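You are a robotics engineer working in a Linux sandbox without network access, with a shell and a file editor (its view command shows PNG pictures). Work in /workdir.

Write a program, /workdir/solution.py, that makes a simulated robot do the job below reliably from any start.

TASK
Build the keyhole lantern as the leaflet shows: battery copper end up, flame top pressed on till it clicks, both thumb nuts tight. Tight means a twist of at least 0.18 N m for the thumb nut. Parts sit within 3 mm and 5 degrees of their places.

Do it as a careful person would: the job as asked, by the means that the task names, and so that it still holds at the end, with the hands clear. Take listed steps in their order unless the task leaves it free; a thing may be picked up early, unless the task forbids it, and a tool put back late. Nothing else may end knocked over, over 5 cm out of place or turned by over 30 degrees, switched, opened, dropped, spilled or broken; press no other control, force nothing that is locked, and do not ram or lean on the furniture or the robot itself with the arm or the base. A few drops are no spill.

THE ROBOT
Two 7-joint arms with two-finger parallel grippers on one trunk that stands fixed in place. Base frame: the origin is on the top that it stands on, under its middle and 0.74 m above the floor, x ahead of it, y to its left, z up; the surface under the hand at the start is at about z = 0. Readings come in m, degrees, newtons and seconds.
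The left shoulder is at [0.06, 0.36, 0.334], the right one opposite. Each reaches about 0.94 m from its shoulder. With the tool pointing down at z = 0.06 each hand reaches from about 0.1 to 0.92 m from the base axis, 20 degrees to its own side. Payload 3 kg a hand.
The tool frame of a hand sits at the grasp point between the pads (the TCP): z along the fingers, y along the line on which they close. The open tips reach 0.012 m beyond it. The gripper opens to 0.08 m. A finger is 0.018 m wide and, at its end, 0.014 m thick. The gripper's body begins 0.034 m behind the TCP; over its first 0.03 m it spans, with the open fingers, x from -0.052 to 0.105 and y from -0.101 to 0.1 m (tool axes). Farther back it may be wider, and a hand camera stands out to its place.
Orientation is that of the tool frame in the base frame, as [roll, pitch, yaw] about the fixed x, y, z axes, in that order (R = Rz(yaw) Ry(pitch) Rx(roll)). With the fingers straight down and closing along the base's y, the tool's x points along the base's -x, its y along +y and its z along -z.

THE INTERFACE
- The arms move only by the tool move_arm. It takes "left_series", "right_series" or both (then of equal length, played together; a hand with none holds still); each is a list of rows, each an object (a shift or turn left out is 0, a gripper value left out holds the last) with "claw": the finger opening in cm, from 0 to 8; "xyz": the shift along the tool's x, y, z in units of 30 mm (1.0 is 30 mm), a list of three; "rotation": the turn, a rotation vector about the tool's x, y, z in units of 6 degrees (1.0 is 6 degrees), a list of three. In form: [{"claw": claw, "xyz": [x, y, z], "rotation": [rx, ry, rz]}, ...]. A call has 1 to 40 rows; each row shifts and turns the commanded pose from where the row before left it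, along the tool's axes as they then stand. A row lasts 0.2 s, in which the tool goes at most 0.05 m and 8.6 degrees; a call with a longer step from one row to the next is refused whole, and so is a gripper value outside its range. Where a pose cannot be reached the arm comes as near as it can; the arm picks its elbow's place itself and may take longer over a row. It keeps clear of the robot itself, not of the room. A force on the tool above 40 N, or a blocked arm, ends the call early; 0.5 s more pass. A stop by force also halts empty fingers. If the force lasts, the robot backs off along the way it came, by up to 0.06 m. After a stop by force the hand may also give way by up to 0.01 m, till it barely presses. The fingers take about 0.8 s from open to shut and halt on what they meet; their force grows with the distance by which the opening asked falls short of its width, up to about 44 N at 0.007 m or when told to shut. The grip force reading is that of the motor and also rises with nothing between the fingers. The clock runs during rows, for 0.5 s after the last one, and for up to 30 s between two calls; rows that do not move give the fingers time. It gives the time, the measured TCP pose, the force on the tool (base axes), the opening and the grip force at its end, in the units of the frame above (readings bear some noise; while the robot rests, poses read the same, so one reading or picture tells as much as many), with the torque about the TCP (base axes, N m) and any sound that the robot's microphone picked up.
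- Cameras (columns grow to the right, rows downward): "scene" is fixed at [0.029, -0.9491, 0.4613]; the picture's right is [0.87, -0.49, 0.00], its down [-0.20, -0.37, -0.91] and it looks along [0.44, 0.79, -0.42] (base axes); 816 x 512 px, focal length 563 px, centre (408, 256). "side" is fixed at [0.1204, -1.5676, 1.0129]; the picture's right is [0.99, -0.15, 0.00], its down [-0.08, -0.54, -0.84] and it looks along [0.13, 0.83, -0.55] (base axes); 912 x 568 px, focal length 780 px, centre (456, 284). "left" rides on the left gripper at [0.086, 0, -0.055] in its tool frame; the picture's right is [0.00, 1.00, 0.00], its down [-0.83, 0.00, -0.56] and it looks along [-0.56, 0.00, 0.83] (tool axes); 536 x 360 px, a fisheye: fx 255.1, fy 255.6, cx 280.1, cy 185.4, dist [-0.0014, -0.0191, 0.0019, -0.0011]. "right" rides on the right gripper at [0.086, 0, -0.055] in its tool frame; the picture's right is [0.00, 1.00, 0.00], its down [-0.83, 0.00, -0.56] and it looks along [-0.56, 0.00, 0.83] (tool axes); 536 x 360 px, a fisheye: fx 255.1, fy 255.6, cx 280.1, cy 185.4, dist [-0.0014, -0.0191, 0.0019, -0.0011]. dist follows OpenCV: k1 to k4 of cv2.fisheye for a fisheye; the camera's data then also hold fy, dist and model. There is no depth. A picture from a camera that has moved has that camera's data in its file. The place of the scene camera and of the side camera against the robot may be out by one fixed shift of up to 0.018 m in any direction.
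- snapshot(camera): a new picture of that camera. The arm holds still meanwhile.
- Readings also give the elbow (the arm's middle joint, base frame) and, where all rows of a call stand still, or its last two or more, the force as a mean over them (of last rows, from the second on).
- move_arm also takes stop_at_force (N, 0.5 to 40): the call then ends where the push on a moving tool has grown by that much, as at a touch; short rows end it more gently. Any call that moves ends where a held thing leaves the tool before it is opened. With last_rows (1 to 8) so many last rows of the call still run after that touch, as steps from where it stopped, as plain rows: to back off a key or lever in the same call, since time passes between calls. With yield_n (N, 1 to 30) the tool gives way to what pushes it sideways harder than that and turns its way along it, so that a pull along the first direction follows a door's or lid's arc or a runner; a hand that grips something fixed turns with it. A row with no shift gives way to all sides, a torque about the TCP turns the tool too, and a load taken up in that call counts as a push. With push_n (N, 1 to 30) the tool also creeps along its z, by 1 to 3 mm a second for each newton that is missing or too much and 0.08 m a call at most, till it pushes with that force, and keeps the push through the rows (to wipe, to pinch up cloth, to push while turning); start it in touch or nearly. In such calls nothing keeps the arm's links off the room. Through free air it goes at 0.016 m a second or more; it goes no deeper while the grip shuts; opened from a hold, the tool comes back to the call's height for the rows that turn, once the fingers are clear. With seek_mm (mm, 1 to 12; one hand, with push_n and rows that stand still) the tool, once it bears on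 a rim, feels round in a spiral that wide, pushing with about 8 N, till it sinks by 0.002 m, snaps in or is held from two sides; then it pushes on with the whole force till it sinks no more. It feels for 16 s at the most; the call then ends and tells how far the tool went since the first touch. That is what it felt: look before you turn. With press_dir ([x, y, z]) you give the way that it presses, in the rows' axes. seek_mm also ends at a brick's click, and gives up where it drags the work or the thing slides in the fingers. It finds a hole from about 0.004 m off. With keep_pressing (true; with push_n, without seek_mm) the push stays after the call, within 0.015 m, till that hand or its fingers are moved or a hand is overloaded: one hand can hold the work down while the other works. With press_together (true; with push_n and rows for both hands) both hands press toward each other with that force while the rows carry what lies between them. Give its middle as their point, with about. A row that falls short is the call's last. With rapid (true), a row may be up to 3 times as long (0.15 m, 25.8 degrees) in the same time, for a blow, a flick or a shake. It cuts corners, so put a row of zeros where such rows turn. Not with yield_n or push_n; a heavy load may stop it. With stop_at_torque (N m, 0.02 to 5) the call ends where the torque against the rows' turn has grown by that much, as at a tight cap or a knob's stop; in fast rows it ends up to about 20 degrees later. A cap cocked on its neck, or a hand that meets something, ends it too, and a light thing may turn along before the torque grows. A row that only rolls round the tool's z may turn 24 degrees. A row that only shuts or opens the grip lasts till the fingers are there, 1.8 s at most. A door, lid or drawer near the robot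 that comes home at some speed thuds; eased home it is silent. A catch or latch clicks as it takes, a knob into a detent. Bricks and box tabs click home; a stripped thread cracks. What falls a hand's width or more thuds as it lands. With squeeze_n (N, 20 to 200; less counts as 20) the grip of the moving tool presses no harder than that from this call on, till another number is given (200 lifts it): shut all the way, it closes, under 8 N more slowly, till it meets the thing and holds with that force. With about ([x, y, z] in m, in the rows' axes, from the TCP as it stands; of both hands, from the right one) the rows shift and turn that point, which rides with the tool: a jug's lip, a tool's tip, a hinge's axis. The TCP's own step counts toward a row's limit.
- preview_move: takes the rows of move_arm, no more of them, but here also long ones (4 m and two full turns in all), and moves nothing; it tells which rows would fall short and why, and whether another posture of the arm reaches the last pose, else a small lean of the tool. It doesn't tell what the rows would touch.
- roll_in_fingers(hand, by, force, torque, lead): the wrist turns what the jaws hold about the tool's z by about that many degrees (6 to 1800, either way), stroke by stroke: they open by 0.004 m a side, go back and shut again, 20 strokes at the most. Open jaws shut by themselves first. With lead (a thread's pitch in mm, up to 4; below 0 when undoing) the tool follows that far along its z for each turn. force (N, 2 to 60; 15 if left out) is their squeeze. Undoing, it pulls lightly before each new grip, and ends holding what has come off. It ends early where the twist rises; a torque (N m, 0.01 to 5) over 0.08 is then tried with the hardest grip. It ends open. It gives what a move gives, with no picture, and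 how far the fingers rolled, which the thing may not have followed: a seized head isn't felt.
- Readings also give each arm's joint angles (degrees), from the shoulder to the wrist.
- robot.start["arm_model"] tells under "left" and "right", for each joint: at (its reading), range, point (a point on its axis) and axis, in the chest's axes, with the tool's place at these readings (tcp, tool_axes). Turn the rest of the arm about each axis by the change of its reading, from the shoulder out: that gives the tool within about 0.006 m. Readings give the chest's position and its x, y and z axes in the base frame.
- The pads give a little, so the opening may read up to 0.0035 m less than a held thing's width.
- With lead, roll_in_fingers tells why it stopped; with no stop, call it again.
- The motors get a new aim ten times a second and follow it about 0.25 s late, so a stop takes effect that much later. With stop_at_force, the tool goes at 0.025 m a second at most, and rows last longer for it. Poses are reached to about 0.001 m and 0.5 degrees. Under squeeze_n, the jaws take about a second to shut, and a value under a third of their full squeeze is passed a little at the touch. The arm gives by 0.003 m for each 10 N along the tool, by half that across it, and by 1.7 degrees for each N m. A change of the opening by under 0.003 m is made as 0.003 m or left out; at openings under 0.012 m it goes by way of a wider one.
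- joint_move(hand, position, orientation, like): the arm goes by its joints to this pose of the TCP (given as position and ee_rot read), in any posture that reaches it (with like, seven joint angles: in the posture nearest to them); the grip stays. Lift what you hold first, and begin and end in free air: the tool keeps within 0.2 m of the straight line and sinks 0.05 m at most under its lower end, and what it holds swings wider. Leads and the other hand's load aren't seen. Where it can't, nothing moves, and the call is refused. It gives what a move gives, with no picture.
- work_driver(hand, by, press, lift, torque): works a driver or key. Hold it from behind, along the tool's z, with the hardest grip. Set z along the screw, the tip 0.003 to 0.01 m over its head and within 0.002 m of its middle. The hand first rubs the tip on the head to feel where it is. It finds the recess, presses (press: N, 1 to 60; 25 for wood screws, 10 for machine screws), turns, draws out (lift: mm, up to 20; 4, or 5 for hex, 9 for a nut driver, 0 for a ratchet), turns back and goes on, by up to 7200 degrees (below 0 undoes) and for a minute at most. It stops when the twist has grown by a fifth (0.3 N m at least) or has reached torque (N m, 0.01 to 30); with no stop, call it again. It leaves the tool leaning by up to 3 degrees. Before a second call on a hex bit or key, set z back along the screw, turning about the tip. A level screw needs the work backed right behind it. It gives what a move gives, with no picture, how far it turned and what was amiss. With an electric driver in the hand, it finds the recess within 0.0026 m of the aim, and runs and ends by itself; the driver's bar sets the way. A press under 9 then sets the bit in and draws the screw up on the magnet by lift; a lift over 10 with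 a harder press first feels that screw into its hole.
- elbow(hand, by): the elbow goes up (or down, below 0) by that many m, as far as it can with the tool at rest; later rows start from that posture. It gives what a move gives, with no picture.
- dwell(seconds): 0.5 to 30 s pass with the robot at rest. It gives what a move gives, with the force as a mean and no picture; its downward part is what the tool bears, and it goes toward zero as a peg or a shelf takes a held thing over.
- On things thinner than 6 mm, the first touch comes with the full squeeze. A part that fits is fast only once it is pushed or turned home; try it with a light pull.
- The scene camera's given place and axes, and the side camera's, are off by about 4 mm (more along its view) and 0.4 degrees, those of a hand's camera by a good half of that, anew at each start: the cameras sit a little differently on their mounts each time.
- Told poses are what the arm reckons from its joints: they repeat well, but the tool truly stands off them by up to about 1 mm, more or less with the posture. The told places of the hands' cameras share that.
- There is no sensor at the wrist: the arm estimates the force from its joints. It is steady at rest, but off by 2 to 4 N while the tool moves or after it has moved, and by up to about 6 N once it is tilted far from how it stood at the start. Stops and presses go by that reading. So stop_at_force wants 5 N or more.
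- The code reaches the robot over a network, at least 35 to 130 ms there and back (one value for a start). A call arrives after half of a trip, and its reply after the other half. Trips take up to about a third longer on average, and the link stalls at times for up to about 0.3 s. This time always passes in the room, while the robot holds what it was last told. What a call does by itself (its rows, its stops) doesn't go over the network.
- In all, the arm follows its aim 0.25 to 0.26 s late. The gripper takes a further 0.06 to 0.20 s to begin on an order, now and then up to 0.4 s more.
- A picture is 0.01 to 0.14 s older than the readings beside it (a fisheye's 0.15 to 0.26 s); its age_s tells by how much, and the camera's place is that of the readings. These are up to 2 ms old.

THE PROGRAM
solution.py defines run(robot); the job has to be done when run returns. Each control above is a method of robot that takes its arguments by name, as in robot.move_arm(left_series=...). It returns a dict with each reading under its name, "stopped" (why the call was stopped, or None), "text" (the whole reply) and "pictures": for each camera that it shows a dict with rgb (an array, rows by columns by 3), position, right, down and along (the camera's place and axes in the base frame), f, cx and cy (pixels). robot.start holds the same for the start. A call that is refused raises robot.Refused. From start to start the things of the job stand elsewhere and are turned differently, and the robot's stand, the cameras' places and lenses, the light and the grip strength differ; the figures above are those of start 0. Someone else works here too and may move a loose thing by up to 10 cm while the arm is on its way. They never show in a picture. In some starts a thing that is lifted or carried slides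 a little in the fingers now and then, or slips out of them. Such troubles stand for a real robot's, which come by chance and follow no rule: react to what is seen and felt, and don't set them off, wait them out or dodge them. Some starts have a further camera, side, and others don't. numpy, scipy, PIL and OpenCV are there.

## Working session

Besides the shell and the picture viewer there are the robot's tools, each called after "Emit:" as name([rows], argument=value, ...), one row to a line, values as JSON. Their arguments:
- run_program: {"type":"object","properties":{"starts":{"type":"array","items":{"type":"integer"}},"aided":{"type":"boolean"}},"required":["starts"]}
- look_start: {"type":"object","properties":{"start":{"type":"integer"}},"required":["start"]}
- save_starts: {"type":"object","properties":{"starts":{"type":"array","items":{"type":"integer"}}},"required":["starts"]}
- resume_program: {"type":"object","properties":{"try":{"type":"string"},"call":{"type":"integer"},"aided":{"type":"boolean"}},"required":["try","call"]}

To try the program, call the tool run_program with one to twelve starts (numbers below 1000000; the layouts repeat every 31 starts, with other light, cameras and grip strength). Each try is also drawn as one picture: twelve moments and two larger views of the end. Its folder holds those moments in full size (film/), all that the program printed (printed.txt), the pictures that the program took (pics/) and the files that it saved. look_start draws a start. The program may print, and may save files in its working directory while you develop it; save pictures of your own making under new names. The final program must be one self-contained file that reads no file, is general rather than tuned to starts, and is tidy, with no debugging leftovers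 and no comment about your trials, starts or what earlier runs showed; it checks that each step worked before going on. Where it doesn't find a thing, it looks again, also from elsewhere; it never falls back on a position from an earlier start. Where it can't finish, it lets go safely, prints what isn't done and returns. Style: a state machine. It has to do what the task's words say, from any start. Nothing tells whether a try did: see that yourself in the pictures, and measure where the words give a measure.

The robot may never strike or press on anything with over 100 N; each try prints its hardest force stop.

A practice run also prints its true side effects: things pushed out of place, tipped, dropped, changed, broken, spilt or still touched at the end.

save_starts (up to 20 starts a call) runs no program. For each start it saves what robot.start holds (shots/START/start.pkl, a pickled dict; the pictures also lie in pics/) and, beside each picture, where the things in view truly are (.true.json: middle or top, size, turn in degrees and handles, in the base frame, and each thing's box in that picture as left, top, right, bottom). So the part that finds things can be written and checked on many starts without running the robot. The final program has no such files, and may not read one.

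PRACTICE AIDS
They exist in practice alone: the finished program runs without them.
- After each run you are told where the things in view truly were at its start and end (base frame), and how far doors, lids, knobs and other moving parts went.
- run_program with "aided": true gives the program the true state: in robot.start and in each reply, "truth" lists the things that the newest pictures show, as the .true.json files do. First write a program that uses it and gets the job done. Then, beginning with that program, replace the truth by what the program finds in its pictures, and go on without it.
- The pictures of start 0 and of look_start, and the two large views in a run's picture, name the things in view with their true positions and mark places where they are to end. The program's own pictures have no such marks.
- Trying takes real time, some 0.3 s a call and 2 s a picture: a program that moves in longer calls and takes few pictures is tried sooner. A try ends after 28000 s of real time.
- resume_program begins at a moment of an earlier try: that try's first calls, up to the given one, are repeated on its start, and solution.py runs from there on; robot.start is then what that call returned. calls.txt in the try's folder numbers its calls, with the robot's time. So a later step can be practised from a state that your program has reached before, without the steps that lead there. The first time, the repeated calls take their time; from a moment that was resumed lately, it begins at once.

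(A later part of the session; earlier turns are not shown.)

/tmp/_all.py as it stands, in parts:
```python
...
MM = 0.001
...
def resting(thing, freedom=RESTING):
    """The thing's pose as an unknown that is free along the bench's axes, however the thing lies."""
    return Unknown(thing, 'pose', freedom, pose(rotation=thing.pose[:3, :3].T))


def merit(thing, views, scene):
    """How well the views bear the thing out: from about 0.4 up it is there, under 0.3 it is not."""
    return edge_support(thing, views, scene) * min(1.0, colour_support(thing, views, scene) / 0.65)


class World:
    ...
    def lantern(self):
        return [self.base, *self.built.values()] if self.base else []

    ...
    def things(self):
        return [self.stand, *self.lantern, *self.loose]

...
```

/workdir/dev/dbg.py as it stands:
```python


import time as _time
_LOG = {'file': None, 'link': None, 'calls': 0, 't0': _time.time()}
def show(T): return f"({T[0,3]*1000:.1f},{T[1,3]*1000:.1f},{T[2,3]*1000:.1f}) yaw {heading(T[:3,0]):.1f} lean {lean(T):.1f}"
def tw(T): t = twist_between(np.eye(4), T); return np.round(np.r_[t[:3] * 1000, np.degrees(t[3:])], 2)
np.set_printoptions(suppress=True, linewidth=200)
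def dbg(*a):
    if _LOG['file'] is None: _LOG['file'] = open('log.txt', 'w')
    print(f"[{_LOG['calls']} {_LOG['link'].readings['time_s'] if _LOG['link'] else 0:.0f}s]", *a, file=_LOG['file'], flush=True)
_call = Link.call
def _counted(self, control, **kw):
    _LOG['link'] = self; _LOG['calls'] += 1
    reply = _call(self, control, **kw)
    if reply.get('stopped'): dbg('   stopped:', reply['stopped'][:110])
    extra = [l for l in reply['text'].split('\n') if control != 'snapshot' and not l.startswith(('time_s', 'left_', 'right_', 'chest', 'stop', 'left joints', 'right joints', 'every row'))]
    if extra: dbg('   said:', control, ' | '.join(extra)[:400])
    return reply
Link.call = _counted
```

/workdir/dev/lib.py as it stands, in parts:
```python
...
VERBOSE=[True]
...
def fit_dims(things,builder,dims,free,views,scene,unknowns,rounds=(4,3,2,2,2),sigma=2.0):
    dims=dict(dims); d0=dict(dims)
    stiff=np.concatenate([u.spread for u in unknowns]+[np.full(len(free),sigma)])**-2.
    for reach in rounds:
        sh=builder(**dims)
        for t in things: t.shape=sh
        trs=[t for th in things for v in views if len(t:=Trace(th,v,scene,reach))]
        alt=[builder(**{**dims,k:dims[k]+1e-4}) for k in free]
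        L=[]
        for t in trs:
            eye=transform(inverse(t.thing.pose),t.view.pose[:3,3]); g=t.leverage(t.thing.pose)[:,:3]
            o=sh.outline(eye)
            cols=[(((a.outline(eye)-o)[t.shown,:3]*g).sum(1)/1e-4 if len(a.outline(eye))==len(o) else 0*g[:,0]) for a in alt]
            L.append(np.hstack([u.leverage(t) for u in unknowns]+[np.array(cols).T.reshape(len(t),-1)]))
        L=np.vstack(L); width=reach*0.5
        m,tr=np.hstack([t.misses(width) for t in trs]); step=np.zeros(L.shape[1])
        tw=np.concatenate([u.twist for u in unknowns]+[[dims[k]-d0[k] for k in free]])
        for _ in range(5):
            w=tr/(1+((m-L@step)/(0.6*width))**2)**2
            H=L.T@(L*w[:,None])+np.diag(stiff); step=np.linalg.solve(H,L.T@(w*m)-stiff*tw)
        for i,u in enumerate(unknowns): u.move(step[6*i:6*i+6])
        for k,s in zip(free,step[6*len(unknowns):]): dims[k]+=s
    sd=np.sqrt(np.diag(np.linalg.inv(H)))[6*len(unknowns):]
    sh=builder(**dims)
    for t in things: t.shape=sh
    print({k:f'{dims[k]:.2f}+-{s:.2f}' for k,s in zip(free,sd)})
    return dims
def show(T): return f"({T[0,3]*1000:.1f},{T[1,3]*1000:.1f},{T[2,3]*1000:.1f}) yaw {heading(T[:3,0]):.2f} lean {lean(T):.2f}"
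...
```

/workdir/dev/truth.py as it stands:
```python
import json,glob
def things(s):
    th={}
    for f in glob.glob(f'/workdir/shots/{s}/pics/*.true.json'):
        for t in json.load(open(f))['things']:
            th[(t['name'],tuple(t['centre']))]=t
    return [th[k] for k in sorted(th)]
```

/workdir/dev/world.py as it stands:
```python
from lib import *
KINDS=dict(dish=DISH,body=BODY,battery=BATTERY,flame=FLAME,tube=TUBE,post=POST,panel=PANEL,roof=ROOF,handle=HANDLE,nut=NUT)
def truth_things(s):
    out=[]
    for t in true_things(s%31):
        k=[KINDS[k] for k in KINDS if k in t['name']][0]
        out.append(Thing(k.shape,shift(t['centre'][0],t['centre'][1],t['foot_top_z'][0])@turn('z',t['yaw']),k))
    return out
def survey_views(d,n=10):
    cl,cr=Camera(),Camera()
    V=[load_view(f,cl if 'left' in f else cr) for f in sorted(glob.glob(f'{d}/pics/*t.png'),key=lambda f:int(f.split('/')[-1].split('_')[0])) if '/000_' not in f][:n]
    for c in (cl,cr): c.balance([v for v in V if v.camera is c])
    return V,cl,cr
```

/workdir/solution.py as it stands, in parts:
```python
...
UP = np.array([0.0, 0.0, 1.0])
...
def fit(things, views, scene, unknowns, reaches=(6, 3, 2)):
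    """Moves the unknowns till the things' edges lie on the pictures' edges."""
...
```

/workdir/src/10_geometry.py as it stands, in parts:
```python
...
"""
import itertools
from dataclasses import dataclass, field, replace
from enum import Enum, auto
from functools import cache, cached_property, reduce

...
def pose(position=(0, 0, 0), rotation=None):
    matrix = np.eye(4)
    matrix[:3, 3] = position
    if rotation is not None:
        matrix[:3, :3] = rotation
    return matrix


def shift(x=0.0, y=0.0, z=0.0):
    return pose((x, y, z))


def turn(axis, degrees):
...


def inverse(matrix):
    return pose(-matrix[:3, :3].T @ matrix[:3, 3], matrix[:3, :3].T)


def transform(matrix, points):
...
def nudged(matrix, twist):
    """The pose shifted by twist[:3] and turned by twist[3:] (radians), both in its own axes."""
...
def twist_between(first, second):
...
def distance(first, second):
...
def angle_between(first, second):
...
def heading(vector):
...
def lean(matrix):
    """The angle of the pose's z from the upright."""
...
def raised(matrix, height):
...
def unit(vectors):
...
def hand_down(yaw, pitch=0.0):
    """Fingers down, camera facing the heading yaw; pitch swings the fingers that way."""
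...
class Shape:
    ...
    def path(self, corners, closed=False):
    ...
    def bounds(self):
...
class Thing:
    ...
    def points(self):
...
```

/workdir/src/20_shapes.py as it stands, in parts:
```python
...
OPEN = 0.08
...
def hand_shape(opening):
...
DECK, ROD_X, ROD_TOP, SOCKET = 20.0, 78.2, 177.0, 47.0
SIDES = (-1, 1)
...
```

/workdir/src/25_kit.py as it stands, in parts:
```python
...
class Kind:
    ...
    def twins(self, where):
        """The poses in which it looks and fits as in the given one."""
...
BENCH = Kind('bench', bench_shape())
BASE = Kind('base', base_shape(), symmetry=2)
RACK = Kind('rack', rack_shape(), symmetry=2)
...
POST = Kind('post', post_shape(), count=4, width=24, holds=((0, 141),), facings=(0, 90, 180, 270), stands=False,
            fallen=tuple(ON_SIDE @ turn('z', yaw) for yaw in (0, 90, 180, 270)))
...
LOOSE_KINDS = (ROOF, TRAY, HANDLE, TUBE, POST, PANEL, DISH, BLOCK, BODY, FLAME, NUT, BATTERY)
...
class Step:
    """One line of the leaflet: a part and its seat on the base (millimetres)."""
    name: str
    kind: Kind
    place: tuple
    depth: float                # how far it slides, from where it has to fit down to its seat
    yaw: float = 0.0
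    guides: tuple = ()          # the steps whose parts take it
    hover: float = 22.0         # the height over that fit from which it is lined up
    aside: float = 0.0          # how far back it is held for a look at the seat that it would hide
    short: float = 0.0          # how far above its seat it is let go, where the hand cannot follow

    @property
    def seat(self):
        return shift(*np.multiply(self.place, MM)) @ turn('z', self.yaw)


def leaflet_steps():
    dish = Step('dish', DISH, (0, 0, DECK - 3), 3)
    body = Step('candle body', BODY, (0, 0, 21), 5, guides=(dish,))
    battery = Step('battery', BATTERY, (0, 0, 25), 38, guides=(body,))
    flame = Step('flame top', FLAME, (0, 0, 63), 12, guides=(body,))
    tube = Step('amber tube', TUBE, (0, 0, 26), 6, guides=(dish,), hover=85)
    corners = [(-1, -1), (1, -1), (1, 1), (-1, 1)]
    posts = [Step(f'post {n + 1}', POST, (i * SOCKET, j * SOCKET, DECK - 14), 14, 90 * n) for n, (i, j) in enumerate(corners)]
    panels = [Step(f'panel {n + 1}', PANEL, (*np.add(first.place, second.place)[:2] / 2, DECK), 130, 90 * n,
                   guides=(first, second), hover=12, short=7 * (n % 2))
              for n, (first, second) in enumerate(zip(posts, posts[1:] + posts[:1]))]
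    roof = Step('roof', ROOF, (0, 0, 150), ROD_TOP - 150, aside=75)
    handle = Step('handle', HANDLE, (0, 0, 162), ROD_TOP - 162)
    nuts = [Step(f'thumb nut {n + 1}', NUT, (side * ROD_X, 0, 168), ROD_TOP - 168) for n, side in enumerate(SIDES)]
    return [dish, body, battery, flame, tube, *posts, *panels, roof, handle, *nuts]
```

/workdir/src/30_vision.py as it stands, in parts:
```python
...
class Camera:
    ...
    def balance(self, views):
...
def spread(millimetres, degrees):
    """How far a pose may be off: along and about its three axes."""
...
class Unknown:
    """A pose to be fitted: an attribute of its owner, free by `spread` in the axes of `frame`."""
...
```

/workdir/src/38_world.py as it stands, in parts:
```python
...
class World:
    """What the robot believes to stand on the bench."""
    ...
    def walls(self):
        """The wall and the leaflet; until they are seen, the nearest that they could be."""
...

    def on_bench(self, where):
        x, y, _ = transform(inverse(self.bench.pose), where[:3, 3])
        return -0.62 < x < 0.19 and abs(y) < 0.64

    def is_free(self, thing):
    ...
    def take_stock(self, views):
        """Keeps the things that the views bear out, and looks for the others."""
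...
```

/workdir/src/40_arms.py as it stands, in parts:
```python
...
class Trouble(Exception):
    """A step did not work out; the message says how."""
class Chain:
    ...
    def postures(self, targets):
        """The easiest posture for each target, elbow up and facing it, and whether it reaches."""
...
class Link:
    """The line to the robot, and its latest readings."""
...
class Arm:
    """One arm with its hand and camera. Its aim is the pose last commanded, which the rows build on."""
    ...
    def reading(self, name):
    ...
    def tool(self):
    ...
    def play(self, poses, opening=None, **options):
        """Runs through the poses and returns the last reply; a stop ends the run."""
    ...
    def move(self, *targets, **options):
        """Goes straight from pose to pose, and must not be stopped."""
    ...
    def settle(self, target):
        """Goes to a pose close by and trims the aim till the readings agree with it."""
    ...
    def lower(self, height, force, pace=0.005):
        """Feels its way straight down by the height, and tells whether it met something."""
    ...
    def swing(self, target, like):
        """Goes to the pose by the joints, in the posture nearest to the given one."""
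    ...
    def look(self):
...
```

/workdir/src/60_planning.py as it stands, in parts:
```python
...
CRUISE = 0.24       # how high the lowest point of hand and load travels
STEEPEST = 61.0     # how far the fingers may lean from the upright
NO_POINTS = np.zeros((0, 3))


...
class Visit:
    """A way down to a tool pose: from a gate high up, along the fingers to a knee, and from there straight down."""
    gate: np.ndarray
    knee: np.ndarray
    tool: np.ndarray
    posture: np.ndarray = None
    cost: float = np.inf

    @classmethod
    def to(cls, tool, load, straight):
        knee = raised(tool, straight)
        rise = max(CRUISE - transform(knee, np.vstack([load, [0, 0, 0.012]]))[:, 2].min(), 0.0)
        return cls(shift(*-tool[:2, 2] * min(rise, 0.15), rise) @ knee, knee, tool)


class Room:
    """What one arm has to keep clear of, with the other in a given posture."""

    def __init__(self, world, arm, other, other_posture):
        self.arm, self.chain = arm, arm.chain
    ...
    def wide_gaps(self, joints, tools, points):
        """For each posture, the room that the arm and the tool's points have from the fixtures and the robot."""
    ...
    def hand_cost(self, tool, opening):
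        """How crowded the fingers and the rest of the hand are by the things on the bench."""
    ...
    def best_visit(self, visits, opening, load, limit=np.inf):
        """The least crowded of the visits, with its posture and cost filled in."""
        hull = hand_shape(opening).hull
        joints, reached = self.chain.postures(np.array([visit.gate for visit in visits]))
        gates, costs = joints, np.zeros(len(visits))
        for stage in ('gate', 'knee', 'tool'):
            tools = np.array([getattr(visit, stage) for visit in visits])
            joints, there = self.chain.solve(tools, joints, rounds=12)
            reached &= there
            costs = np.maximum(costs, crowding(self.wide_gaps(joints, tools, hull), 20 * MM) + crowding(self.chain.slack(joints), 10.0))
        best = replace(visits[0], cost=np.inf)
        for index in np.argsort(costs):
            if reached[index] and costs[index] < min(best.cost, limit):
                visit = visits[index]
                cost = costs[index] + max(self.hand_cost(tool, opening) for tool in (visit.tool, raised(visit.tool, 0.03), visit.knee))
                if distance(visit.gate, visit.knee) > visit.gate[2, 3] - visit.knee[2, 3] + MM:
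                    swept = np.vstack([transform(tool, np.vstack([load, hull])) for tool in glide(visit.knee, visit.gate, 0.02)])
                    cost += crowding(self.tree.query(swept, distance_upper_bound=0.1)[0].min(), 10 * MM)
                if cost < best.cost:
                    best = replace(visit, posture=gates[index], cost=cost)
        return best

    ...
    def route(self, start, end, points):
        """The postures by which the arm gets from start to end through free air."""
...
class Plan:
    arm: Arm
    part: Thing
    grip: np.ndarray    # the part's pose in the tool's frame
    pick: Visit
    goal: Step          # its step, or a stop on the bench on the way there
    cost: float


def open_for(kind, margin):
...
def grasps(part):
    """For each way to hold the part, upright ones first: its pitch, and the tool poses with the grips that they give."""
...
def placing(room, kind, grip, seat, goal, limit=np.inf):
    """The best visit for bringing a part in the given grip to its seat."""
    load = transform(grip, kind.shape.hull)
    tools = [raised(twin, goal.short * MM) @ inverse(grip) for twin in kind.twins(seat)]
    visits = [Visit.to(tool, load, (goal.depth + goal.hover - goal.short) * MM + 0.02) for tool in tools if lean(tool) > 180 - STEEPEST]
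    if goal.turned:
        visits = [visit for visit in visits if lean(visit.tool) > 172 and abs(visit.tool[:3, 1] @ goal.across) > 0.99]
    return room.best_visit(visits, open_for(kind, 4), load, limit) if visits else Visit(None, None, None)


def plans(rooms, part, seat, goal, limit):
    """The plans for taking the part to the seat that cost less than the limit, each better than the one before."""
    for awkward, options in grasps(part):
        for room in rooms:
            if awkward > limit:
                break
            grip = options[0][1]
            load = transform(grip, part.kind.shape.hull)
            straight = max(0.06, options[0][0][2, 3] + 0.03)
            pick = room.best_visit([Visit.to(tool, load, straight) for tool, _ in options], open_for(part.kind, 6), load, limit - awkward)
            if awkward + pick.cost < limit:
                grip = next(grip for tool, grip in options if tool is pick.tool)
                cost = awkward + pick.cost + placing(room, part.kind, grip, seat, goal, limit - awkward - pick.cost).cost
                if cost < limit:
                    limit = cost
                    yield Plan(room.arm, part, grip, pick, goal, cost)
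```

```bash
cd /workdir && python3 - <<'E'
p='src/60_planning.py'; s=open(p).read()
s=s.replace('''    tool: np.ndarray
    posture: np.ndarray = None
    cost: float = np.inf

    @classmethod
    def to(cls, tool, load, straight):
        knee = raised(tool, straight)
        rise = max(CRUISE - transform(knee, np.vstack([load, [0, 0, 0.012]]))[:, 2].min(), 0.0)
        return cls(shift(*-tool[:2, 2] * min(rise, 0.15), rise) @ knee, knee, tool)
''','''    tool: np.ndarray
    twist: float = 0.0      # how far the hand turns to either side when it is there
    posture: np.ndarray = None
    cost: float = np.inf

    @classmethod
    def to(cls, tool, load, straight, twist=0.0):
        knee = raised(tool, straight)
        rise = max(CRUISE - transform(knee, np.vstack([load, [0, 0, 0.012]]))[:, 2].min(), 0.0)
        return cls(shift(*-tool[:2, 2] * min(rise, 0.15), rise) @ knee, knee, tool, twist)

    @property
    def stages(self):
        return [self.gate, self.knee, self.tool, *(self.tool @ turn('z', side * self.twist) for side in SIDES if self.twist)]
''')
s=s.replace('''        for stage in ('gate', 'knee', 'tool'):
            tools = np.array([getattr(visit, stage) for visit in visits])
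''','''        for tools in np.array([visit.stages for visit in visits]).swapaxes(0, 1):
''')
s=s.replace('''    visits = [Visit.to(tool, load, (goal.depth + goal.hover - goal.short) * MM + 0.02) for tool in tools if lean(tool) > 180 - STEEPEST]
    if goal.turned:
        visits = [visit for visit in visits if lean(visit.tool) > 172 and abs(visit.tool[:3, 1] @ goal.across) > 0.99]
''','''    if goal.twist:
        tools = [tool for tool in tools if lean(tool) > 172 and abs(tool[:3, 1] @ seat[:3, 1]) > 0.99]
    straight = (goal.depth + goal.hover - goal.short) * MM + 0.02
    visits = [Visit.to(tool, load, straight, goal.twist) for tool in tools if lean(tool) > 180 - STEEPEST]
''')
s+='''

def clear_spots(world, part, count):
    """The places on the bench with most room around them, in easy reach."""
    others = np.vstack([thing.points() for thing in [*world.things, *world.walls[1::2]] if thing is not part])
    spots = np.array(list(itertools.product(np.arange(0.2, 0.46, 0.02), np.arange(-0.54, 0.55, 0.02))))
    room = np.minimum(cKDTree(others[:, :2]).query(spots)[0], 0.13) - 0.05 * np.abs(spots[:, 1])
    chosen = []
    for spot in spots[np.argsort(-room)]:
        if len(chosen) < count and world.on_bench(shift(*spot), 0.1) and all(np.linalg.norm(spot - other) > 0.06 for other in chosen):
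            chosen.append(spot)
    return [shift(*spot) for spot in chosen]


def best_plan(world, rooms, step):
    """The best way to do the step with any of its parts; an awkward one is first stood on a clear spot."""
    best, limit = None, 60.0
    parts = [thing for thing in world.loose if thing.kind is step.kind]
    for part in parts:
        for best in plans(rooms, part, world.seat(step), step, limit):
            limit = best.cost
        if limit < 3:
            break
    limit -= 6
    for part in parts if step.kind.stands and limit > 0 else []:
        for spot in clear_spots(world, part, 2):
            for best in plans(rooms, part, spot, Step('clear spot', step.kind, None, 0), limit):
                limit = best.cost
    return best
'''
s=s.replace('''    goal: Step          # its step, or a stop on the bench on the way there
''','''    goal: Step          # its step, or a stop on the bench on the way there
    seat: np.ndarray
''')
s=s.replace("yield Plan(room.arm, part, grip, pick, goal, cost)","yield Plan(room.arm, part, grip, pick, goal, seat, cost)")
s=s.replace("NO_POINTS = np.zeros((0, 3))\n","")
open(p,'w').write(s)
p='src/25_kit.py'; s=open(p).read()
s=s.replace('''where the hand cannot follow
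''','''where the hand cannot follow
    twist: float = 0.0          # how far the hand can turn to either side to screw it down
''')
s=s.replace("(side * ROD_X, 0, 168), ROD_TOP - 168)","(side * ROD_X, 0, 168), ROD_TOP - 168, twist=50)")
open(p,'w').write(s)
p='src/38_world.py'; s=open(p).read()
s=s.replace('''    def on_bench(self, where):
        x, y, _ = transform(inverse(self.bench.pose), where[:3, 3])
        return -0.62 < x < 0.19 and abs(y) < 0.64
''','''    def on_bench(self, where, margin=0.0):
        x, y, _ = transform(inverse(self.bench.pose), where[:3, 3])
        return -0.62 + margin < x < 0.19 - margin and abs(y) < 0.64 - margin
''')
open(p,'w').write(s)
E
cat > dev/t_plan.py <<'E'
import sys; sys.path.insert(0,'dev')
from world import *
import lib, pickle
class R: pass
def truth_world(s):
    W=World(); T=truth_things(s)
    posts=[t for t in T if t.kind is POST]; panels=[t for t in T if t.kind is PANEL]
    W.loose=T
    return W
def load(s):
    fn=f'/tmp/world{s}.pkl'
    if not os.path.exists(fn):
        V,cl,cr=survey_views(glob.glob(f'runs/00[78]_start{s}')[-1]); W=World(); W.take_stock(V)
        pickle.dump((W.bench.pose,W.base.pose,[(t.kind.name,t.pose) for t in W.loose]),open(fn,'wb'))
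    b,ba,L=pickle.load(open(fn,'rb')); K={k.name:k for k in (RACK,*LOOSE_KINDS)}
    W=World(); W.bench=Thing(BENCH.shape,b,BENCH); W.base=Thing(BASE.shape,ba,BASE); W.loose=[Thing(K[n].shape,p,K[n]) for n,p in L]
    r=R(); r.start=pickle.load(open(f'shots/{s}/start.pkl','rb')); link=Link(r)
    return W,[Arm(link,'left'),Arm(link,'right')]
if __name__=='__main__':
  lib.VERBOSE[0]=False
  for s in map(int,sys.argv[1:]):
    W,arms=load(s); out=[]; t0=time.time()
    for step in leaflet_steps():
        for _ in range(3):
            rooms=[Room(W,a,b,b.berth_posture) for a,b in (arms,arms[::-1])]
            p=best_plan(W,rooms,step)
            if p is None: out.append(f'{step.name}: NONE'); part=[t for t in W.loose if t.kind is step.kind][0]; break
            part=p.part
            out.append(f"{step.name[:7]}{'*' if p.goal is not step else ''} {p.arm.side[0]}{180-lean(p.pick.tool):.0f} {p.pick.cost:.1f}/{p.cost:.1f}")
            if p.goal is step: break
            part.pose=p.seat
        part.pose=W.seat(step); W.loose.remove(part); W.built[step]=part
    print(s,round(time.time()-t0),' | '.join(out))
E
(OMP_NUM_THREADS=1 python3 dev/t_plan.py 0 2 > /tmp/o1 2>&1 & OMP_NUM_THREADS=1 python3 dev/t_plan.py 1 3 > /tmp/o2 2>&1; wait); cat /tmp/o1 /tmp/o2
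```

```text
0 66 dish* l30 1.3/3.9 | dish l0 0.6/4.5 | candle  r0 0.4/0.7 | battery l0 1.2/3.7 | flame t l15 0.7/2.4 | amber t r0 0.3/0.5 | post 1 r0 0.4/0.6 | post 2 r0 0.4/0.5 | post 3 r0 1.2/1.5 | post 4 r15 0.4/1.6 | panel 1 r0 0.3/1.0 | panel 2 r15 0.5/1.9 | panel 3 l0 0.5/1.1 | panel 4 l15 0.8/2.2 | roof l0 1.6/1.7 | handle: NONE | thumb n r0 0.6/1.1 | thumb n* l15 14.2/15.1 | thumb n l0 0.7/1.0
2 55 dish r0 2.3/4.4 | candle  r0 0.4/0.7 | battery l0 0.4/3.4 | flame t r0 0.5/1.0 | amber t l15 0.7/1.5 | post 1 l0 0.4/0.6 | post 2 l15 0.4/1.2 | post 3 l30 2.9/5.9 | post 4 l30 0.7/4.4 | panel 1 r0 0.6/1.4 | panel 2 r15 0.5/1.9 | panel 3 l15 1.3/2.7 | panel 4 l30 0.7/4.2 | roof r0 1.6/1.6 | handle: NONE | thumb n l0 0.5/0.7 | thumb n r0 0.6/1.0
1 83 dish* r15 0.6/1.3 | dish r0 0.4/3.5 | candle  l0 1.7/2.1 | battery l15 1.1/4.7 | flame t r15 1.2/2.9 | amber t l0 0.4/0.6 | post 1 l0 0.4/0.5 | post 2 l0 0.4/0.5 | post 3 l15 0.4/1.5 | post 4 l0 0.3/0.5 | panel 1 l0 0.4/1.1 | panel 2 l15 0.5/1.9 | panel 3 r0 0.4/1.0 | panel 4 l15 0.7/2.1 | roof r0 1.6/1.7 | handle: NONE | thumb n* l15 0.7/1.4 | thumb n l0 0.4/0.6 | thumb n* l30 20.3/22.8 | thumb n r0 0.6/0.8
3 55 dish l0 0.6/2.7 | candle  l15 1.0/4.3 | battery l0 0.4/2.9 | flame t l0 0.7/1.2 | amber t l30 1.2/6.9 | post 1 l0 0.3/0.5 | post 2 l0 0.4/0.5 | post 3 l15 0.3/1.6 | post 4 l0 0.3/0.6 | panel 1 l0 0.4/1.0 | panel 2 l15 0.4/1.8 | panel 3 r15 0.5/1.7 | panel 4 l15 0.6/2.0 | roof r0 1.6/1.6 | handle: NONE | thumb n l0 0.6/0.8 | thumb n* l15 1.1/1.8 | thumb n r0 0.6/0.8
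```

```bash
cd /workdir && cat > /tmp/d.py <<'E'
import sys; sys.path.insert(0,'dev')
from t_plan import *
W,arms=load(0)
rooms=[Room(W,a,b,b.berth_posture) for a,b in (arms,arms[::-1])]
for kind in (HANDLE,NUT):
  for part in [t for t in W.loose if t.kind is kind]:
    print(kind.name,show(part.pose),show(inverse(W.bench.pose)@part.pose))
    for awk,opts in list(grasps(part))[:3]:
      for room in rooms:
        for tool,g in opts[::1 if kind is HANDLE else 6]:
            (q,),(ok,)=room.chain.postures(tool[None]); op=open_for(kind,6)
            print(round(awk,1),room.arm.side,round(heading(tool[:3,0])),ok,q.round(),room.wide_gaps(q[None],tool[None],hand_shape(op).hull).round(3),round(room.hand_cost(tool,op),1))
E
python3 /tmp/d.py | head -40
```

```text
handle (415.7,-39.3,0.4) yaw 103.49 lean 0.03 (-98.8,14.1,-0.5) yaw 89.03 lean 0.12
0.0 left -77 True [  43.   27.    5.  129.   -6.   24. -204.] [0.036] 0.3
0.0 left 103 True [ 48.  27.  -0. 129.  -0.  23. -28.] [0.036] 0.3
0.0 right -77 True [ 42.  22.  -0. 140.  -0.  18. -61.] [0.031] 0.3
0.0 right 103 True [ 48.  22.  -5. 140.   6.  18. 114.] [0.029] 0.3
0.6 left -77 True [  25.   29.   20.  137.  -10.    4. -206.] [0.033] 0.3
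0.6 left 103 True [ 54.  31.  -5. 119.  -6.  44. -21.] [0.034] 0.3
0.6 right -77 True [ 57.  23. -12. 135. -15.  31. -44.] [0.023] 0.3
0.6 right 103 True [  9.  24.  30. 144.  12.   9. 100.] [0.027] 0.3
0.6 left -77 True [  52.   31.   -2.  119.   -8.   44. -200.] [0.034] 0.3
0.6 left 103 True [ 30.  28.  17. 137.   4.   4. -36.] [0.033] 4.1
0.6 right -77 True [  9.  24.  30. 144.  12.   9. -80.] [0.027] 0.3
0.6 right 103 False [ 80.  27. -32. 135.   4.  30. 119.] [0.015] 4.1
thumb nut (305.6,-578.0,-0.1) yaw -0.00 lean 0.00 (-340.0,-480.0,-2.0) yaw -14.46 lean 0.12
0.0 left 180 False [75. 76.  0. 39. -0. 62. 75.] [0.037] 0.3
0.0 left -90 False [  75.   76.    0.   39.   -0.   62. -195.] [0.037] 0.3
0.0 left 0 False [  75.   76.    0.   39.   -0.   62. -105.] [0.037] 0.3
0.0 left 90 False [ 75.  76.   0.  39.  -0.  62. -15.] [0.037] 0.3
0.0 right 180 True [-42.  17.   0. 165.  -0.  -2. -42.] [0.125] 0.3
0.0 right -90 True [ -42.   17.    0.  165.   -0.   -2. -132.] [0.125] 0.3
0.0 right 0 True [ -45.   17.   -2.  165.  -17.   -1. -209.] [0.116] 0.3
0.0 right 90 True [-42.  17.   0. 165.  -0.  -2.  48.] [0.125] 0.3
0.6 left 180 False [69. 76.  8. 38.  4. 66. 71.] [0.064] 0.3
0.6 left -90 False [  74.   77.    3.   41.    1.   45. -197.] [0.044] 0.3
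0.6 left 0 False [ 81.  77.  -9.  39.  -4.  58. -99.] [0.019] 0.3
0.6 left 90 False [ 77.  75.  -2.  37.  -1.  77. -14.] [0.017] 0.3
0.6 right 180 True [-23.  16. -16. 158. -16.  18. -23.] [0.133] 0.3
0.6 right -90 True [ -58.   18.    8.  155. -109.   12.  -33.] [0.118] 0.3
0.6 right 0 True [-18.  18. -14. 154. 114.  13.  36.] [0.146] 0.3
0.6 right 90 True [-64.  17.  19. 159.  18.  17.  27.] [0.169] 0.3
0.6 left 180 False [81. 77. -9. 39. -4. 58. 81.] [0.018] 0.3
0.6 left -90 False [  77.   75.   -2.   37.   -1.   77. -194.] [0.017] 0.3
0.6 left 0 False [  69.   76.    8.   38.    4.   66. -109.] [0.064] 0.3
0.6 left 90 False [ 74.  77.   3.  41.   1.  45. -17.] [0.044] 0.3
0.6 right 180 True [ -18.   18.  -14.  154.  114.   13. -144.] [0.146] 0.3
0.6 right -90 True [ -64.   17.   19.  159.   18.   17. -153.] [0.169] 0.3
0.6 right 0 True [ -27.   16.  -13.  158.  -19.   19. -201.] [0.133] 0.3
0.6 right 90 False [ -82.   20.   30.  156. -107.   19.  119.] [0.108] 0.3
thumb nut (476.9,-42.7,-0.3) yaw -0.00 lean 0.00 (-40.4,-4.4,-1.1) yaw -14.46 lean 0.12
0.0 left 180 True [ 44.  36.  -0. 118.  -0.  25.  44.] [0.016] 0.3
```

```bash
cd /workdir && cat > /tmp/d.py <<'E'
import sys; sys.path.insert(0,'dev')
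from t_plan import *
W,arms=load(0)
steps=leaflet_steps()
for step in steps[:14]:
    part=[t for t in W.loose if t.kind is step.kind][0]; part.pose=W.seat(step); W.loose.remove(part); W.built[step]=part
rooms=[Room(W,a,b,b.berth_posture) for a,b in (arms,arms[::-1])]
step=steps[14]; part=[t for t in W.loose if t.kind is step.kind][0]
awk,opts=next(grasps(part)); grip=opts[0][1]
print(placing(rooms[0],HANDLE,grip,W.seat(step),step).cost)
load_=transform(grip,HANDLE.shape.hull)
print(rooms[0].best_visit([Visit.to(t,load_,0.081) for t,_ in opts],0.034,load_).cost)
print([p.cost for p in plans(rooms,part,W.seat(step),step,60)])
E
python3 /tmp/d.py; grep -n "holds=" src/25_kit.py
```

```text
0.047508098076838506
250000.59008015727
[]
27:DISH = Kind('dish', dish_shape(), symmetry=0, width=59, holds=((0, 17.5),))
28:BODY = Kind('candle body', body_shape(), symmetry=0, width=36, holds=((0, 36),), fallen=(ON_SIDE,))
29:BATTERY = Kind('battery', battery_shape(), symmetry=0, width=14, holds=((0, 52), (0, 36)), fallen=(ON_SIDE,))
30:FLAME = Kind('flame top', flame_shape(), symmetry=0, width=36, holds=((0, 16),), fallen=(ON_SIDE,))
31:TUBE = Kind('amber tube', tube_shape(), symmetry=0, width=51, holds=((0, 90),), fallen=(ON_SIDE,))
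32:POST = Kind('post', post_shape(), count=4, width=24, holds=((0, 141),), facings=(0, 90, 180, 270), stands=False,
34:PANEL = Kind('panel', panel_shape(), symmetry=2, count=4, width=8, holds=((0, 120), (-19, 120), (19, 120)), stands=False)
35:ROOF = Kind('roof', roof_shape(), symmetry=2, width=44, holds=((0, 26.5),), facings=(90,))
36:HANDLE = Kind('handle', handle_shape(), symmetry=2, width=22, holds=((0, 51),))
37:NUT = Kind('thumb nut', nut_shape(), symmetry=0, count=2, width=26, holds=((0, 20),), fallen=(ON_SIDE,))
```

```bash
cd /workdir && python3 - <<'E'
p='src/60_planning.py'; s=open(p).read()
a=s.index('def plans(rooms'); 
s=s[:a]+'''def cheapest_plan(rooms, part, goal, seat, limit):
    """The best plan under the limit for taking the part to the seat; with no goal, only for taking it up."""
    best = None
    for (awkward, options), room in itertools.product(grasps(part), rooms):
        if awkward > limit:
            continue
        tool, grip = options[0]
        load = transform(grip, part.kind.shape.hull)
        visits = [Visit.to(option, load, max(0.06, tool[2, 3] + 0.03)) for option, _ in options]
        pick = room.best_visit(visits, open_for(part.kind, 6), load, limit - awkward)
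        cost = awkward + pick.cost
        grip = next(grip for tool, grip in options if tool is pick.tool)
        if goal and cost < limit:
            cost += placing(room, part.kind, grip, seat, goal, limit - cost).cost
        if cost < limit:
            best, limit = Plan(room.arm, part, grip, pick, goal, seat, cost), cost
    return best


class Planner:
    """Chooses the next part to move, the arm for it and the grasp."""

    LIMIT = 60.0        # no plan may cost more
    DETOUR = 10.0       # the cost of standing a part on a clear spot on its way

    def __init__(self, world, arms):
        self.world, self.arms = world, arms

    def rooms(self, world):
        return [Room(world, arm, other, other.berth_posture) for arm, other in (self.arms, self.arms[::-1])]

    def clear_spots(self, part):
        """The few places on the bench, in easy reach, with most room around them."""
        others = np.vstack([thing.points() for thing in [*self.world.things, self.world.walls[1]] if thing is not part])
        spots = np.array(list(itertools.product(np.arange(0.18, 0.5, 0.02), np.arange(-0.58, 0.59, 0.02))))
        spots = spots[[self.world.on_bench(shift(*spot), 0.12) for spot in spots]]
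        room = cKDTree(others[:, :2]).query(spots)[0] - np.linalg.norm(part.shape.bounds.half[:2])
        room = np.minimum(room, 0.11) - 0.03 * np.linalg.norm(spots - part.pose[:2, 3], axis=1)
        chosen = []
        for spot in spots[np.argsort(-room)][:np.count_nonzero(room > 0)]:
            if len(chosen) < 3 and all(np.linalg.norm(spot - other) > 0.06 for other in chosen):
                chosen.append(spot)
        return [shift(*spot) for spot in chosen]

    def detour(self, rooms, part, limit):
        """The best plan for standing the part on a clear spot."""
        best = None
        for spot in self.clear_spots(part) if part.kind.stands and limit > 0 else []:
            if plan := cheapest_plan(rooms, part, Step('clear spot', part.kind, None, 0), spot, limit):
                best, limit = plan, plan.cost - 1.5
        return best

    def rescue(self, rooms, step):
        """A plan for moving out a part that the step would shut in, if there is one."""
        ahead = copy(self.world)
        ahead.built = {**self.world.built, step: Thing(step.kind.shape, self.world.seat(step))}
        later = self.rooms(ahead)
        for part in self.world.loose:
            if part.kind.holds and part.kind is not step.kind and distance(part.pose, ahead.base.pose) < 0.25:
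                then = cheapest_plan(later, part, None, None, self.LIMIT)
                if plan := self.detour(rooms, part, (then.cost if then else self.LIMIT) - 4):
                    return plan
        return None

    def next_plan(self, step):
        rooms = self.rooms(self.world)
        if plan := self.rescue(rooms, step):
            return plan
        best, limit = None, self.LIMIT
        parts = [thing for thing in self.world.loose if thing.kind is step.kind]
        for part in parts:
            if plan := cheapest_plan(rooms, part, step, self.world.seat(step), limit):
                best, limit = plan, plan.cost - 0.5
        for part in parts:
            if plan := self.detour(rooms, part, limit - self.DETOUR):
                best, limit = plan, plan.cost + self.DETOUR
        return best
'''
open(p,'w').write(s)
p='src/10_geometry.py'; s=open(p).read()
s=s.replace("import itertools\n","import itertools\nfrom collections import Counter\nfrom copy import copy\n")
open(p,'w').write(s)
p='dev/t_plan.py'; s=open(p).read()
s=s.replace('''            rooms=[Room(W,a,b,b.berth_posture) for a,b in (arms,arms[::-1])]
            p=best_plan(W,rooms,step)
''','''            p=Planner(W,arms).next_plan(step)
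''').replace("for _ in range(3):","for _ in range(5):").replace("{step.name[:7]}","{part.kind.name[:8]}")
open(p,'w').write(s)
E
(OMP_NUM_THREADS=1 python3 dev/t_plan.py 0 2 4 6 8 10 > /tmp/o1 2>&1 & OMP_NUM_THREADS=1 python3 dev/t_plan.py 1 3 5 7 9 > /tmp/o2 2>&1; wait); cat /tmp/o1 /tmp/o2
```

```text
Still running in the background as job /tmp/bash_jobs.1000/a3ac142ded74 (pid 2828).
```

```bash
cd /workdir && cat > src/70_builder.py <<'E'


# ---------------------------------------------------------------- the job

LENS = shift(0.0856, 0.0, -0.0546)
LOOKOUTS = ((0.32, 0.50, 20, -30), (0.20, 0.52, 70, -25), (0.40, 0.28, -50, -30), (0.20, 0.14, -20, -30), (0.42, 0.04, -110, -30))
BRINK = 3 * MM      # how far above its fit a part gets its last look


class State(Enum):
    WITHDRAW = auto()
    SURVEY = auto()
    PLAN = auto()
    APPROACH = auto()
    GRASP = auto()
    CARRY = auto()
    ALIGN = auto()
    INSERT = auto()
    PRESS = auto()
    SCREW = auto()
    RELEASE = auto()
    CHECK = auto()
    RECOVER = auto()
    FINISH = auto()
    END = auto()


class Builder:
    """The state machine: each state is the method of its name, and returns the next state."""

    def __init__(self, robot):
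        self.link = Link(robot)
        self.arms = [Arm(self.link, side) for side in ('left', 'right')]
        self.world = World()
        self.planner = Planner(self.world, self.arms)
        self.steps = leaflet_steps()
        self.plan = None
        self.views = []
        self.offset = np.eye(4)
        self.tries = Counter()

    def run(self):
        state = State.WITHDRAW
        while state is not State.END:
            dbg(state.name, self.plan.part.kind.name if self.plan else '')
            try:
                state = getattr(self, state.name.lower())()
            except Trouble as trouble:
                dbg('TROUBLE', trouble)
                print(f'{state.name.lower()}: {trouble}')
                state = State.END

    # ------------------------------------------------------------ moving about

    def room(self, arm):
        other = next(other for other in self.arms if other is not arm)
        return Room(self.world, arm, other, other.joints)

    def travel(self, arm, target, posture, load=np.zeros((0, 3))):
        legs = self.room(arm).route(arm.joints, posture, np.vstack([hand_shape(round(arm.opening, 2)).hull, load]))
        for leg in legs[:-1]:
            arm.swing(arm.chain.tools(leg)[0], leg)
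        arm.swing(target, posture)

    def park(self, arms):
        for arm in arms:
            if distance(arm.tool, arm.berth) > 0.01:
                self.travel(arm, arm.berth, arm.berth_posture)

    # ------------------------------------------------------------ looking

    def withdraw(self):
        """Draws both hands up and away from the wall, which they may start close to."""
        for arm in self.arms:
            inward = (arm.chain.shoulder - arm.aim[:3, 3])[:2]
            back = unit(inward) * np.clip(np.linalg.norm(inward) - 0.36, 0.0, 0.3)
            arm.move(shift(*back / 3, 0.38 - arm.aim[2, 3]) @ arm.aim, shift(*back, 0.42 - arm.aim[2, 3]) @ arm.aim)
        return State.SURVEY

    def survey(self):
        views = []
        for arm in self.arms:
            self.park(other for other in self.arms if other is not arm)
            tools = np.array([shift(x, y * arm.outward, 0.41) @ hand_down(yaw * arm.outward, pitch) @ inverse(LENS)
                              for x, y, yaw, pitch in LOOKOUTS])
            postures, reached = arm.chain.postures(tools)
            usable = reached & (self.room(arm).wide_gaps(postures, tools, hand_shape(OPEN).hull) > 0.03)
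            dbg('lookouts', usable)
            own = []
            for tool, posture in zip(tools[usable], postures[usable]):
                self.travel(arm, tool, posture)
                own.append(arm.look())
            arm.camera.balance(own)
            views += own
        self.world.take_stock(views)
        dbg('stock', [(thing.kind.name, show(thing.pose)) for thing in self.world.things[1:]])
        dbg('mounts', [tw(arm.camera.mount) for arm in self.arms])
        return State.PLAN

    # ------------------------------------------------------------ taking a part up

    def plan_(self):
        step = next((step for step in self.steps if step not in self.world.built), None)
        if step is None:
            return State.FINISH
        self.plan = self.planner.next_plan(step)
        if self.plan is None:
            raise Trouble(f'no way to bring the {step.name}')
        dbg('plan', self.plan.goal.name, self.plan.arm.side, show(self.plan.pick.tool), round(self.plan.cost, 1))
        return State.APPROACH

    def approach(self):
        plan, arm, part = self.plan, self.plan.arm, self.plan.part
        part.pose = plan.pick.tool @ plan.grip
        self.park(other for other in self.arms if other is not arm)
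        self.travel(arm, plan.pick.gate, plan.pick.posture)
        arm.move(plan.pick.knee, raised(plan.pick.tool, 0.05), opening=open_for(part.kind, 6))
        self.views = [arm.look()]
        self.locate(part)
        return State.GRASP

    def locate(self, part):
        before = part.pose
        fit([part], self.views, self.world.things, [resting(part, spread((3, 3, 0.7), (0.05, 0.05, 2)))], (8, 4, 2))
        score = merit(part, self.views[-1:], self.world.things)
        dbg('   located', tw(inverse(before) @ part.pose), round(score, 2), truth_of(part))
        if score < 0.25:
            raise Trouble(f'the {part.kind.name} is not where it was')

    def grasp(self):
        plan, arm, part = self.plan, self.plan.arm, self.plan.part
        arm.settle(raised(part.pose @ inverse(plan.grip), 0.05))
        if arm.lower(0.05, 12):
            raise Trouble(f'the hand met something on its way to the {part.kind.name}')
        self.views.append(arm.look())
        self.locate(part)
        arm.settle(part.pose @ inverse(plan.grip))
        arm.grip(0)
        dbg('   width', arm.opening, arm.reading('finger_force'), arm.reading('ft_force'))
        if abs(arm.opening - part.kind.width * MM + 1.0 * MM) > 2.5 * MM:
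            raise Trouble(f'the fingers did not close on the {part.kind.name}')
        miss = twist_between(np.eye(4), inverse(arm.tool) @ part.pose @ inverse(plan.grip))
        plan.grip = nudged(np.eye(4), miss * [1, 0, 1, 0, 1, 0]) @ plan.grip
        self.world.loose.remove(part)
        dbg('   gripped', np.round(miss * [1000, 1000, 1000, 57, 57, 57], 2), probe(self))
        arm.move(plan.pick.knee, plan.pick.gate)
        return State.CARRY

    # ------------------------------------------------------------ bringing it to its seat

    def carry(self):
        plan, arm = self.plan, self.plan.arm
        plan.place = placing(self.room(arm), plan.part.kind, plan.grip, plan.seat, plan.goal)
        dbg('   place', show(plan.place.tool), round(plan.place.cost, 1))
        if plan.place.cost > Planner.LIMIT:
            raise Trouble(f'no way to put the {plan.part.kind.name} down')
        self.travel(arm, plan.place.gate, plan.place.posture, transform(plan.grip, plan.part.kind.shape.hull))
        self.offset = np.eye(4)
        return State.ALIGN

    def tool_at(self, height):
        """The tool pose that holds the part this high above its seat."""
        plan = self.plan
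        seat = self.world.seat(plan.goal) if plan.goal in self.steps else plan.seat
        twin = min(plan.part.kind.twins(seat), key=lambda twin: angle_between(twin, plan.place.tool @ plan.grip))
        return inverse(self.offset) @ raised(twin, height) @ inverse(plan.grip)

    def sight(self):
        """Measures how the part lies in the fingers and where the hand stands against the lantern."""
        plan, arm, part, world = self.plan, self.plan.arm, self.plan.part, self.world
        view = arm.look()
        part.pose = arm.tool @ plan.grip
        scene = [*world.things, part]
        held = Unknown(part, 'pose', spread((1.5, 0.4, 1.0), (0.2, 1.0, 0.3)), inverse(plan.grip))
        fit([part], [view], scene, [held], (8, 4, 2))
        plan.grip = inverse(arm.tool) @ part.pose
        dbg('   held', np.round(held.twist * [1000, 1000, 1000, 57, 57, 57], 2), round(merit(part, [view], scene), 2), truth_of(part))
        if plan.goal in self.steps:
            self.register(view, scene, [world.built[guide] for guide in plan.goal.guides])

    def register(self, view, scene, loose):
        unknowns = [Unknown(view, 'drift', spread(1.0, 0.1)), *(resting(thing, spread((0.4, 0.4, 0.2), (0.2, 0.2, 0.5))) for thing in loose)]
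        told = view.pose
        fit(self.world.lantern, [view], scene, unknowns, (4, 3, 2))
        self.offset = view.pose @ inverse(told)
        dbg('   drift', np.round((self.offset @ view.tool - view.tool)[:3, 3] * 1000, 2), tw(view.drift)[3:], [np.round(u.twist * [1000, 1000, 1000, 57, 57, 57], 1) for u in unknowns[1:]])

    def align(self):
        plan, arm, goal = self.plan, self.plan.arm, self.plan.goal
        depth = goal.depth * MM
        arm.move(plan.place.knee, self.tool_at(depth + goal.hover * MM) @ shift(-goal.aside * MM))
        self.sight()
        arm.settle(self.tool_at(depth + goal.hover * MM))
        if arm.lower(goal.hover * MM - BRINK, 10):
            raise Trouble(f'the {plan.part.kind.name} met something above its seat')
        if not goal.aside:
            self.sight()
        arm.settle(self.tool_at(depth + BRINK))
        dbg('   aligned', tw(inverse(self.tool_at(depth + BRINK)) @ arm.tool))
        return State.INSERT

    def height_left(self):
        return self.plan.arm.tool[2, 3] - self.tool_at(0.0)[2, 3]

    def insert(self):
        plan, arm, goal = self.plan, self.plan.arm, self.plan.goal
        met = arm.lower(self.height_left() - goal.short * MM + (0 if goal.short else 2 * MM), 8, 2 * MM if goal.depth < 30 else 4 * MM)
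        dbg('   inserted', met, round(self.height_left() * 1000, 1), arm.reading('ft_force'), tw(inverse(self.tool_at(0.0)) @ arm.tool), probe(self))
        if goal.kind is FLAME and goal in self.steps:
            return State.PRESS
        if goal.twist:
            return State.SCREW
        if self.height_left() > (goal.short + 2.5) * MM:
            raise Trouble(f'the {goal.name} does not go in')
        return State.RELEASE

    def press(self):
        arm = self.plan.arm
        reply = arm.play([arm.aim] * 10, push_n=28, press_dir=(arm.aim[:3, :3].T @ -UP).tolist())
        dbg('   pressed', round(self.height_left() * 1000, 1), arm.reading('ft_force'), {k: v for k, v in reply.items() if not k.startswith(('left', 'right', 'pictures', 'truth', 'text'))})
        arm.aim = arm.tool
        return State.RELEASE

    def screw(self):
        raise Trouble('not yet')

    def release(self):
        plan, arm = self.plan, self.plan.arm
        plan.part.pose = self.offset @ self.tool_at(0.0) @ plan.grip
        arm.grip(open_for(plan.part.kind, 4))
        arm.move(raised(arm.aim, 0.04))
        return State.CHECK

    def check(self):
        plan, arm, part, world = self.plan, self.plan.arm, self.plan.part, self.world
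        view, seat = arm.look(), part.pose
        if plan.goal in self.steps:
            self.register(view, [*world.things, part], [])
            world.built[plan.goal] = part
        else:
            world.loose.append(part)
        fit([part], [view], world.things, [resting(part, spread((1, 1, 1), (0.5, 0.5, 1)))], (6, 3, 2))
        dbg('   checked', tw(inverse(seat) @ part.pose), round(merit(part, [view], world.things), 2), truth_of(part))
        arm.move(raised(arm.aim, max(plan.place.knee[2, 3] - arm.aim[2, 3], 0)), raised(plan.place.gate, max(CRUISE + 0.02 - plan.place.gate[2, 3], 0.02)))
        return State.PLAN

    def finish(self):
        self.park(self.arms)
        return State.END


def run(robot):
    Builder(robot).run()
E
sed -i 's/    PLAN = auto()/    CHOOSE = auto()/; s/State\.PLAN/State.CHOOSE/; s/def plan_(self)/def choose(self)/' src/70_builder.py
python3 - <<'E'
p='/workdir/src/60_planning.py'; s=open(p).read()
s=s.replace('''    seat: np.ndarray
    cost: float
''','''    seat: np.ndarray
    cost: float
    place: Visit = None
''')
open(p,'w').write(s)
p='/workdir/dev/dbg.py'; s=open(p).read()
s=s.replace("    return reply\nLink.call","    if reply.get('truth') and control == 'snapshot': _LOG['truth'] = reply['truth']\n    return reply\nLink.call")
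s+='''
def truth_of(part):
    T = _LOG.get('truth')
    if not T: return ''
    T = T['things'] if isinstance(T, dict) and 'things' in T else T
    try:
        c = transform(part.pose, part.shape.bounds.centre)
        ts = [t for t in T if part.kind.name.split()[-1] in t['name']]
        t = min(ts, key=lambda t: np.linalg.norm(np.array(t['centre']) - c))
        return f"TRUE-est {np.round((np.array(t['centre']) - c) * 1000, 1)} yaw {t['yaw'] - heading(part.pose[:3, 0]):.1f} tilt {t['tilt']} z {t['foot_top_z']}"
    except Exception as e:
        return f'(no truth {type(e).__name__})'
def probe(b):
    view = b.plan.arm.look()
    part = Thing(b.plan.part.shape, b.plan.arm.tool @ b.plan.grip, b.plan.part.kind)
    t = truth_of(part)
    held = Unknown(part, 'pose', spread((1.5, 0.4, 1.0), (0.2, 1.0, 0.3)), inverse(b.plan.grip))
    fit([part], [view], b.world.things, [held], (8, 4, 2))
    return f"probe {np.round(held.twist * [1000, 1000, 1000, 57, 57, 57], 2)} {merit(part, [view], b.world.things):.2f} {t}"
'''
open(p,'w').write(s)
E
cat /tmp/o1 /tmp/o2
```

```text
(no output)
```

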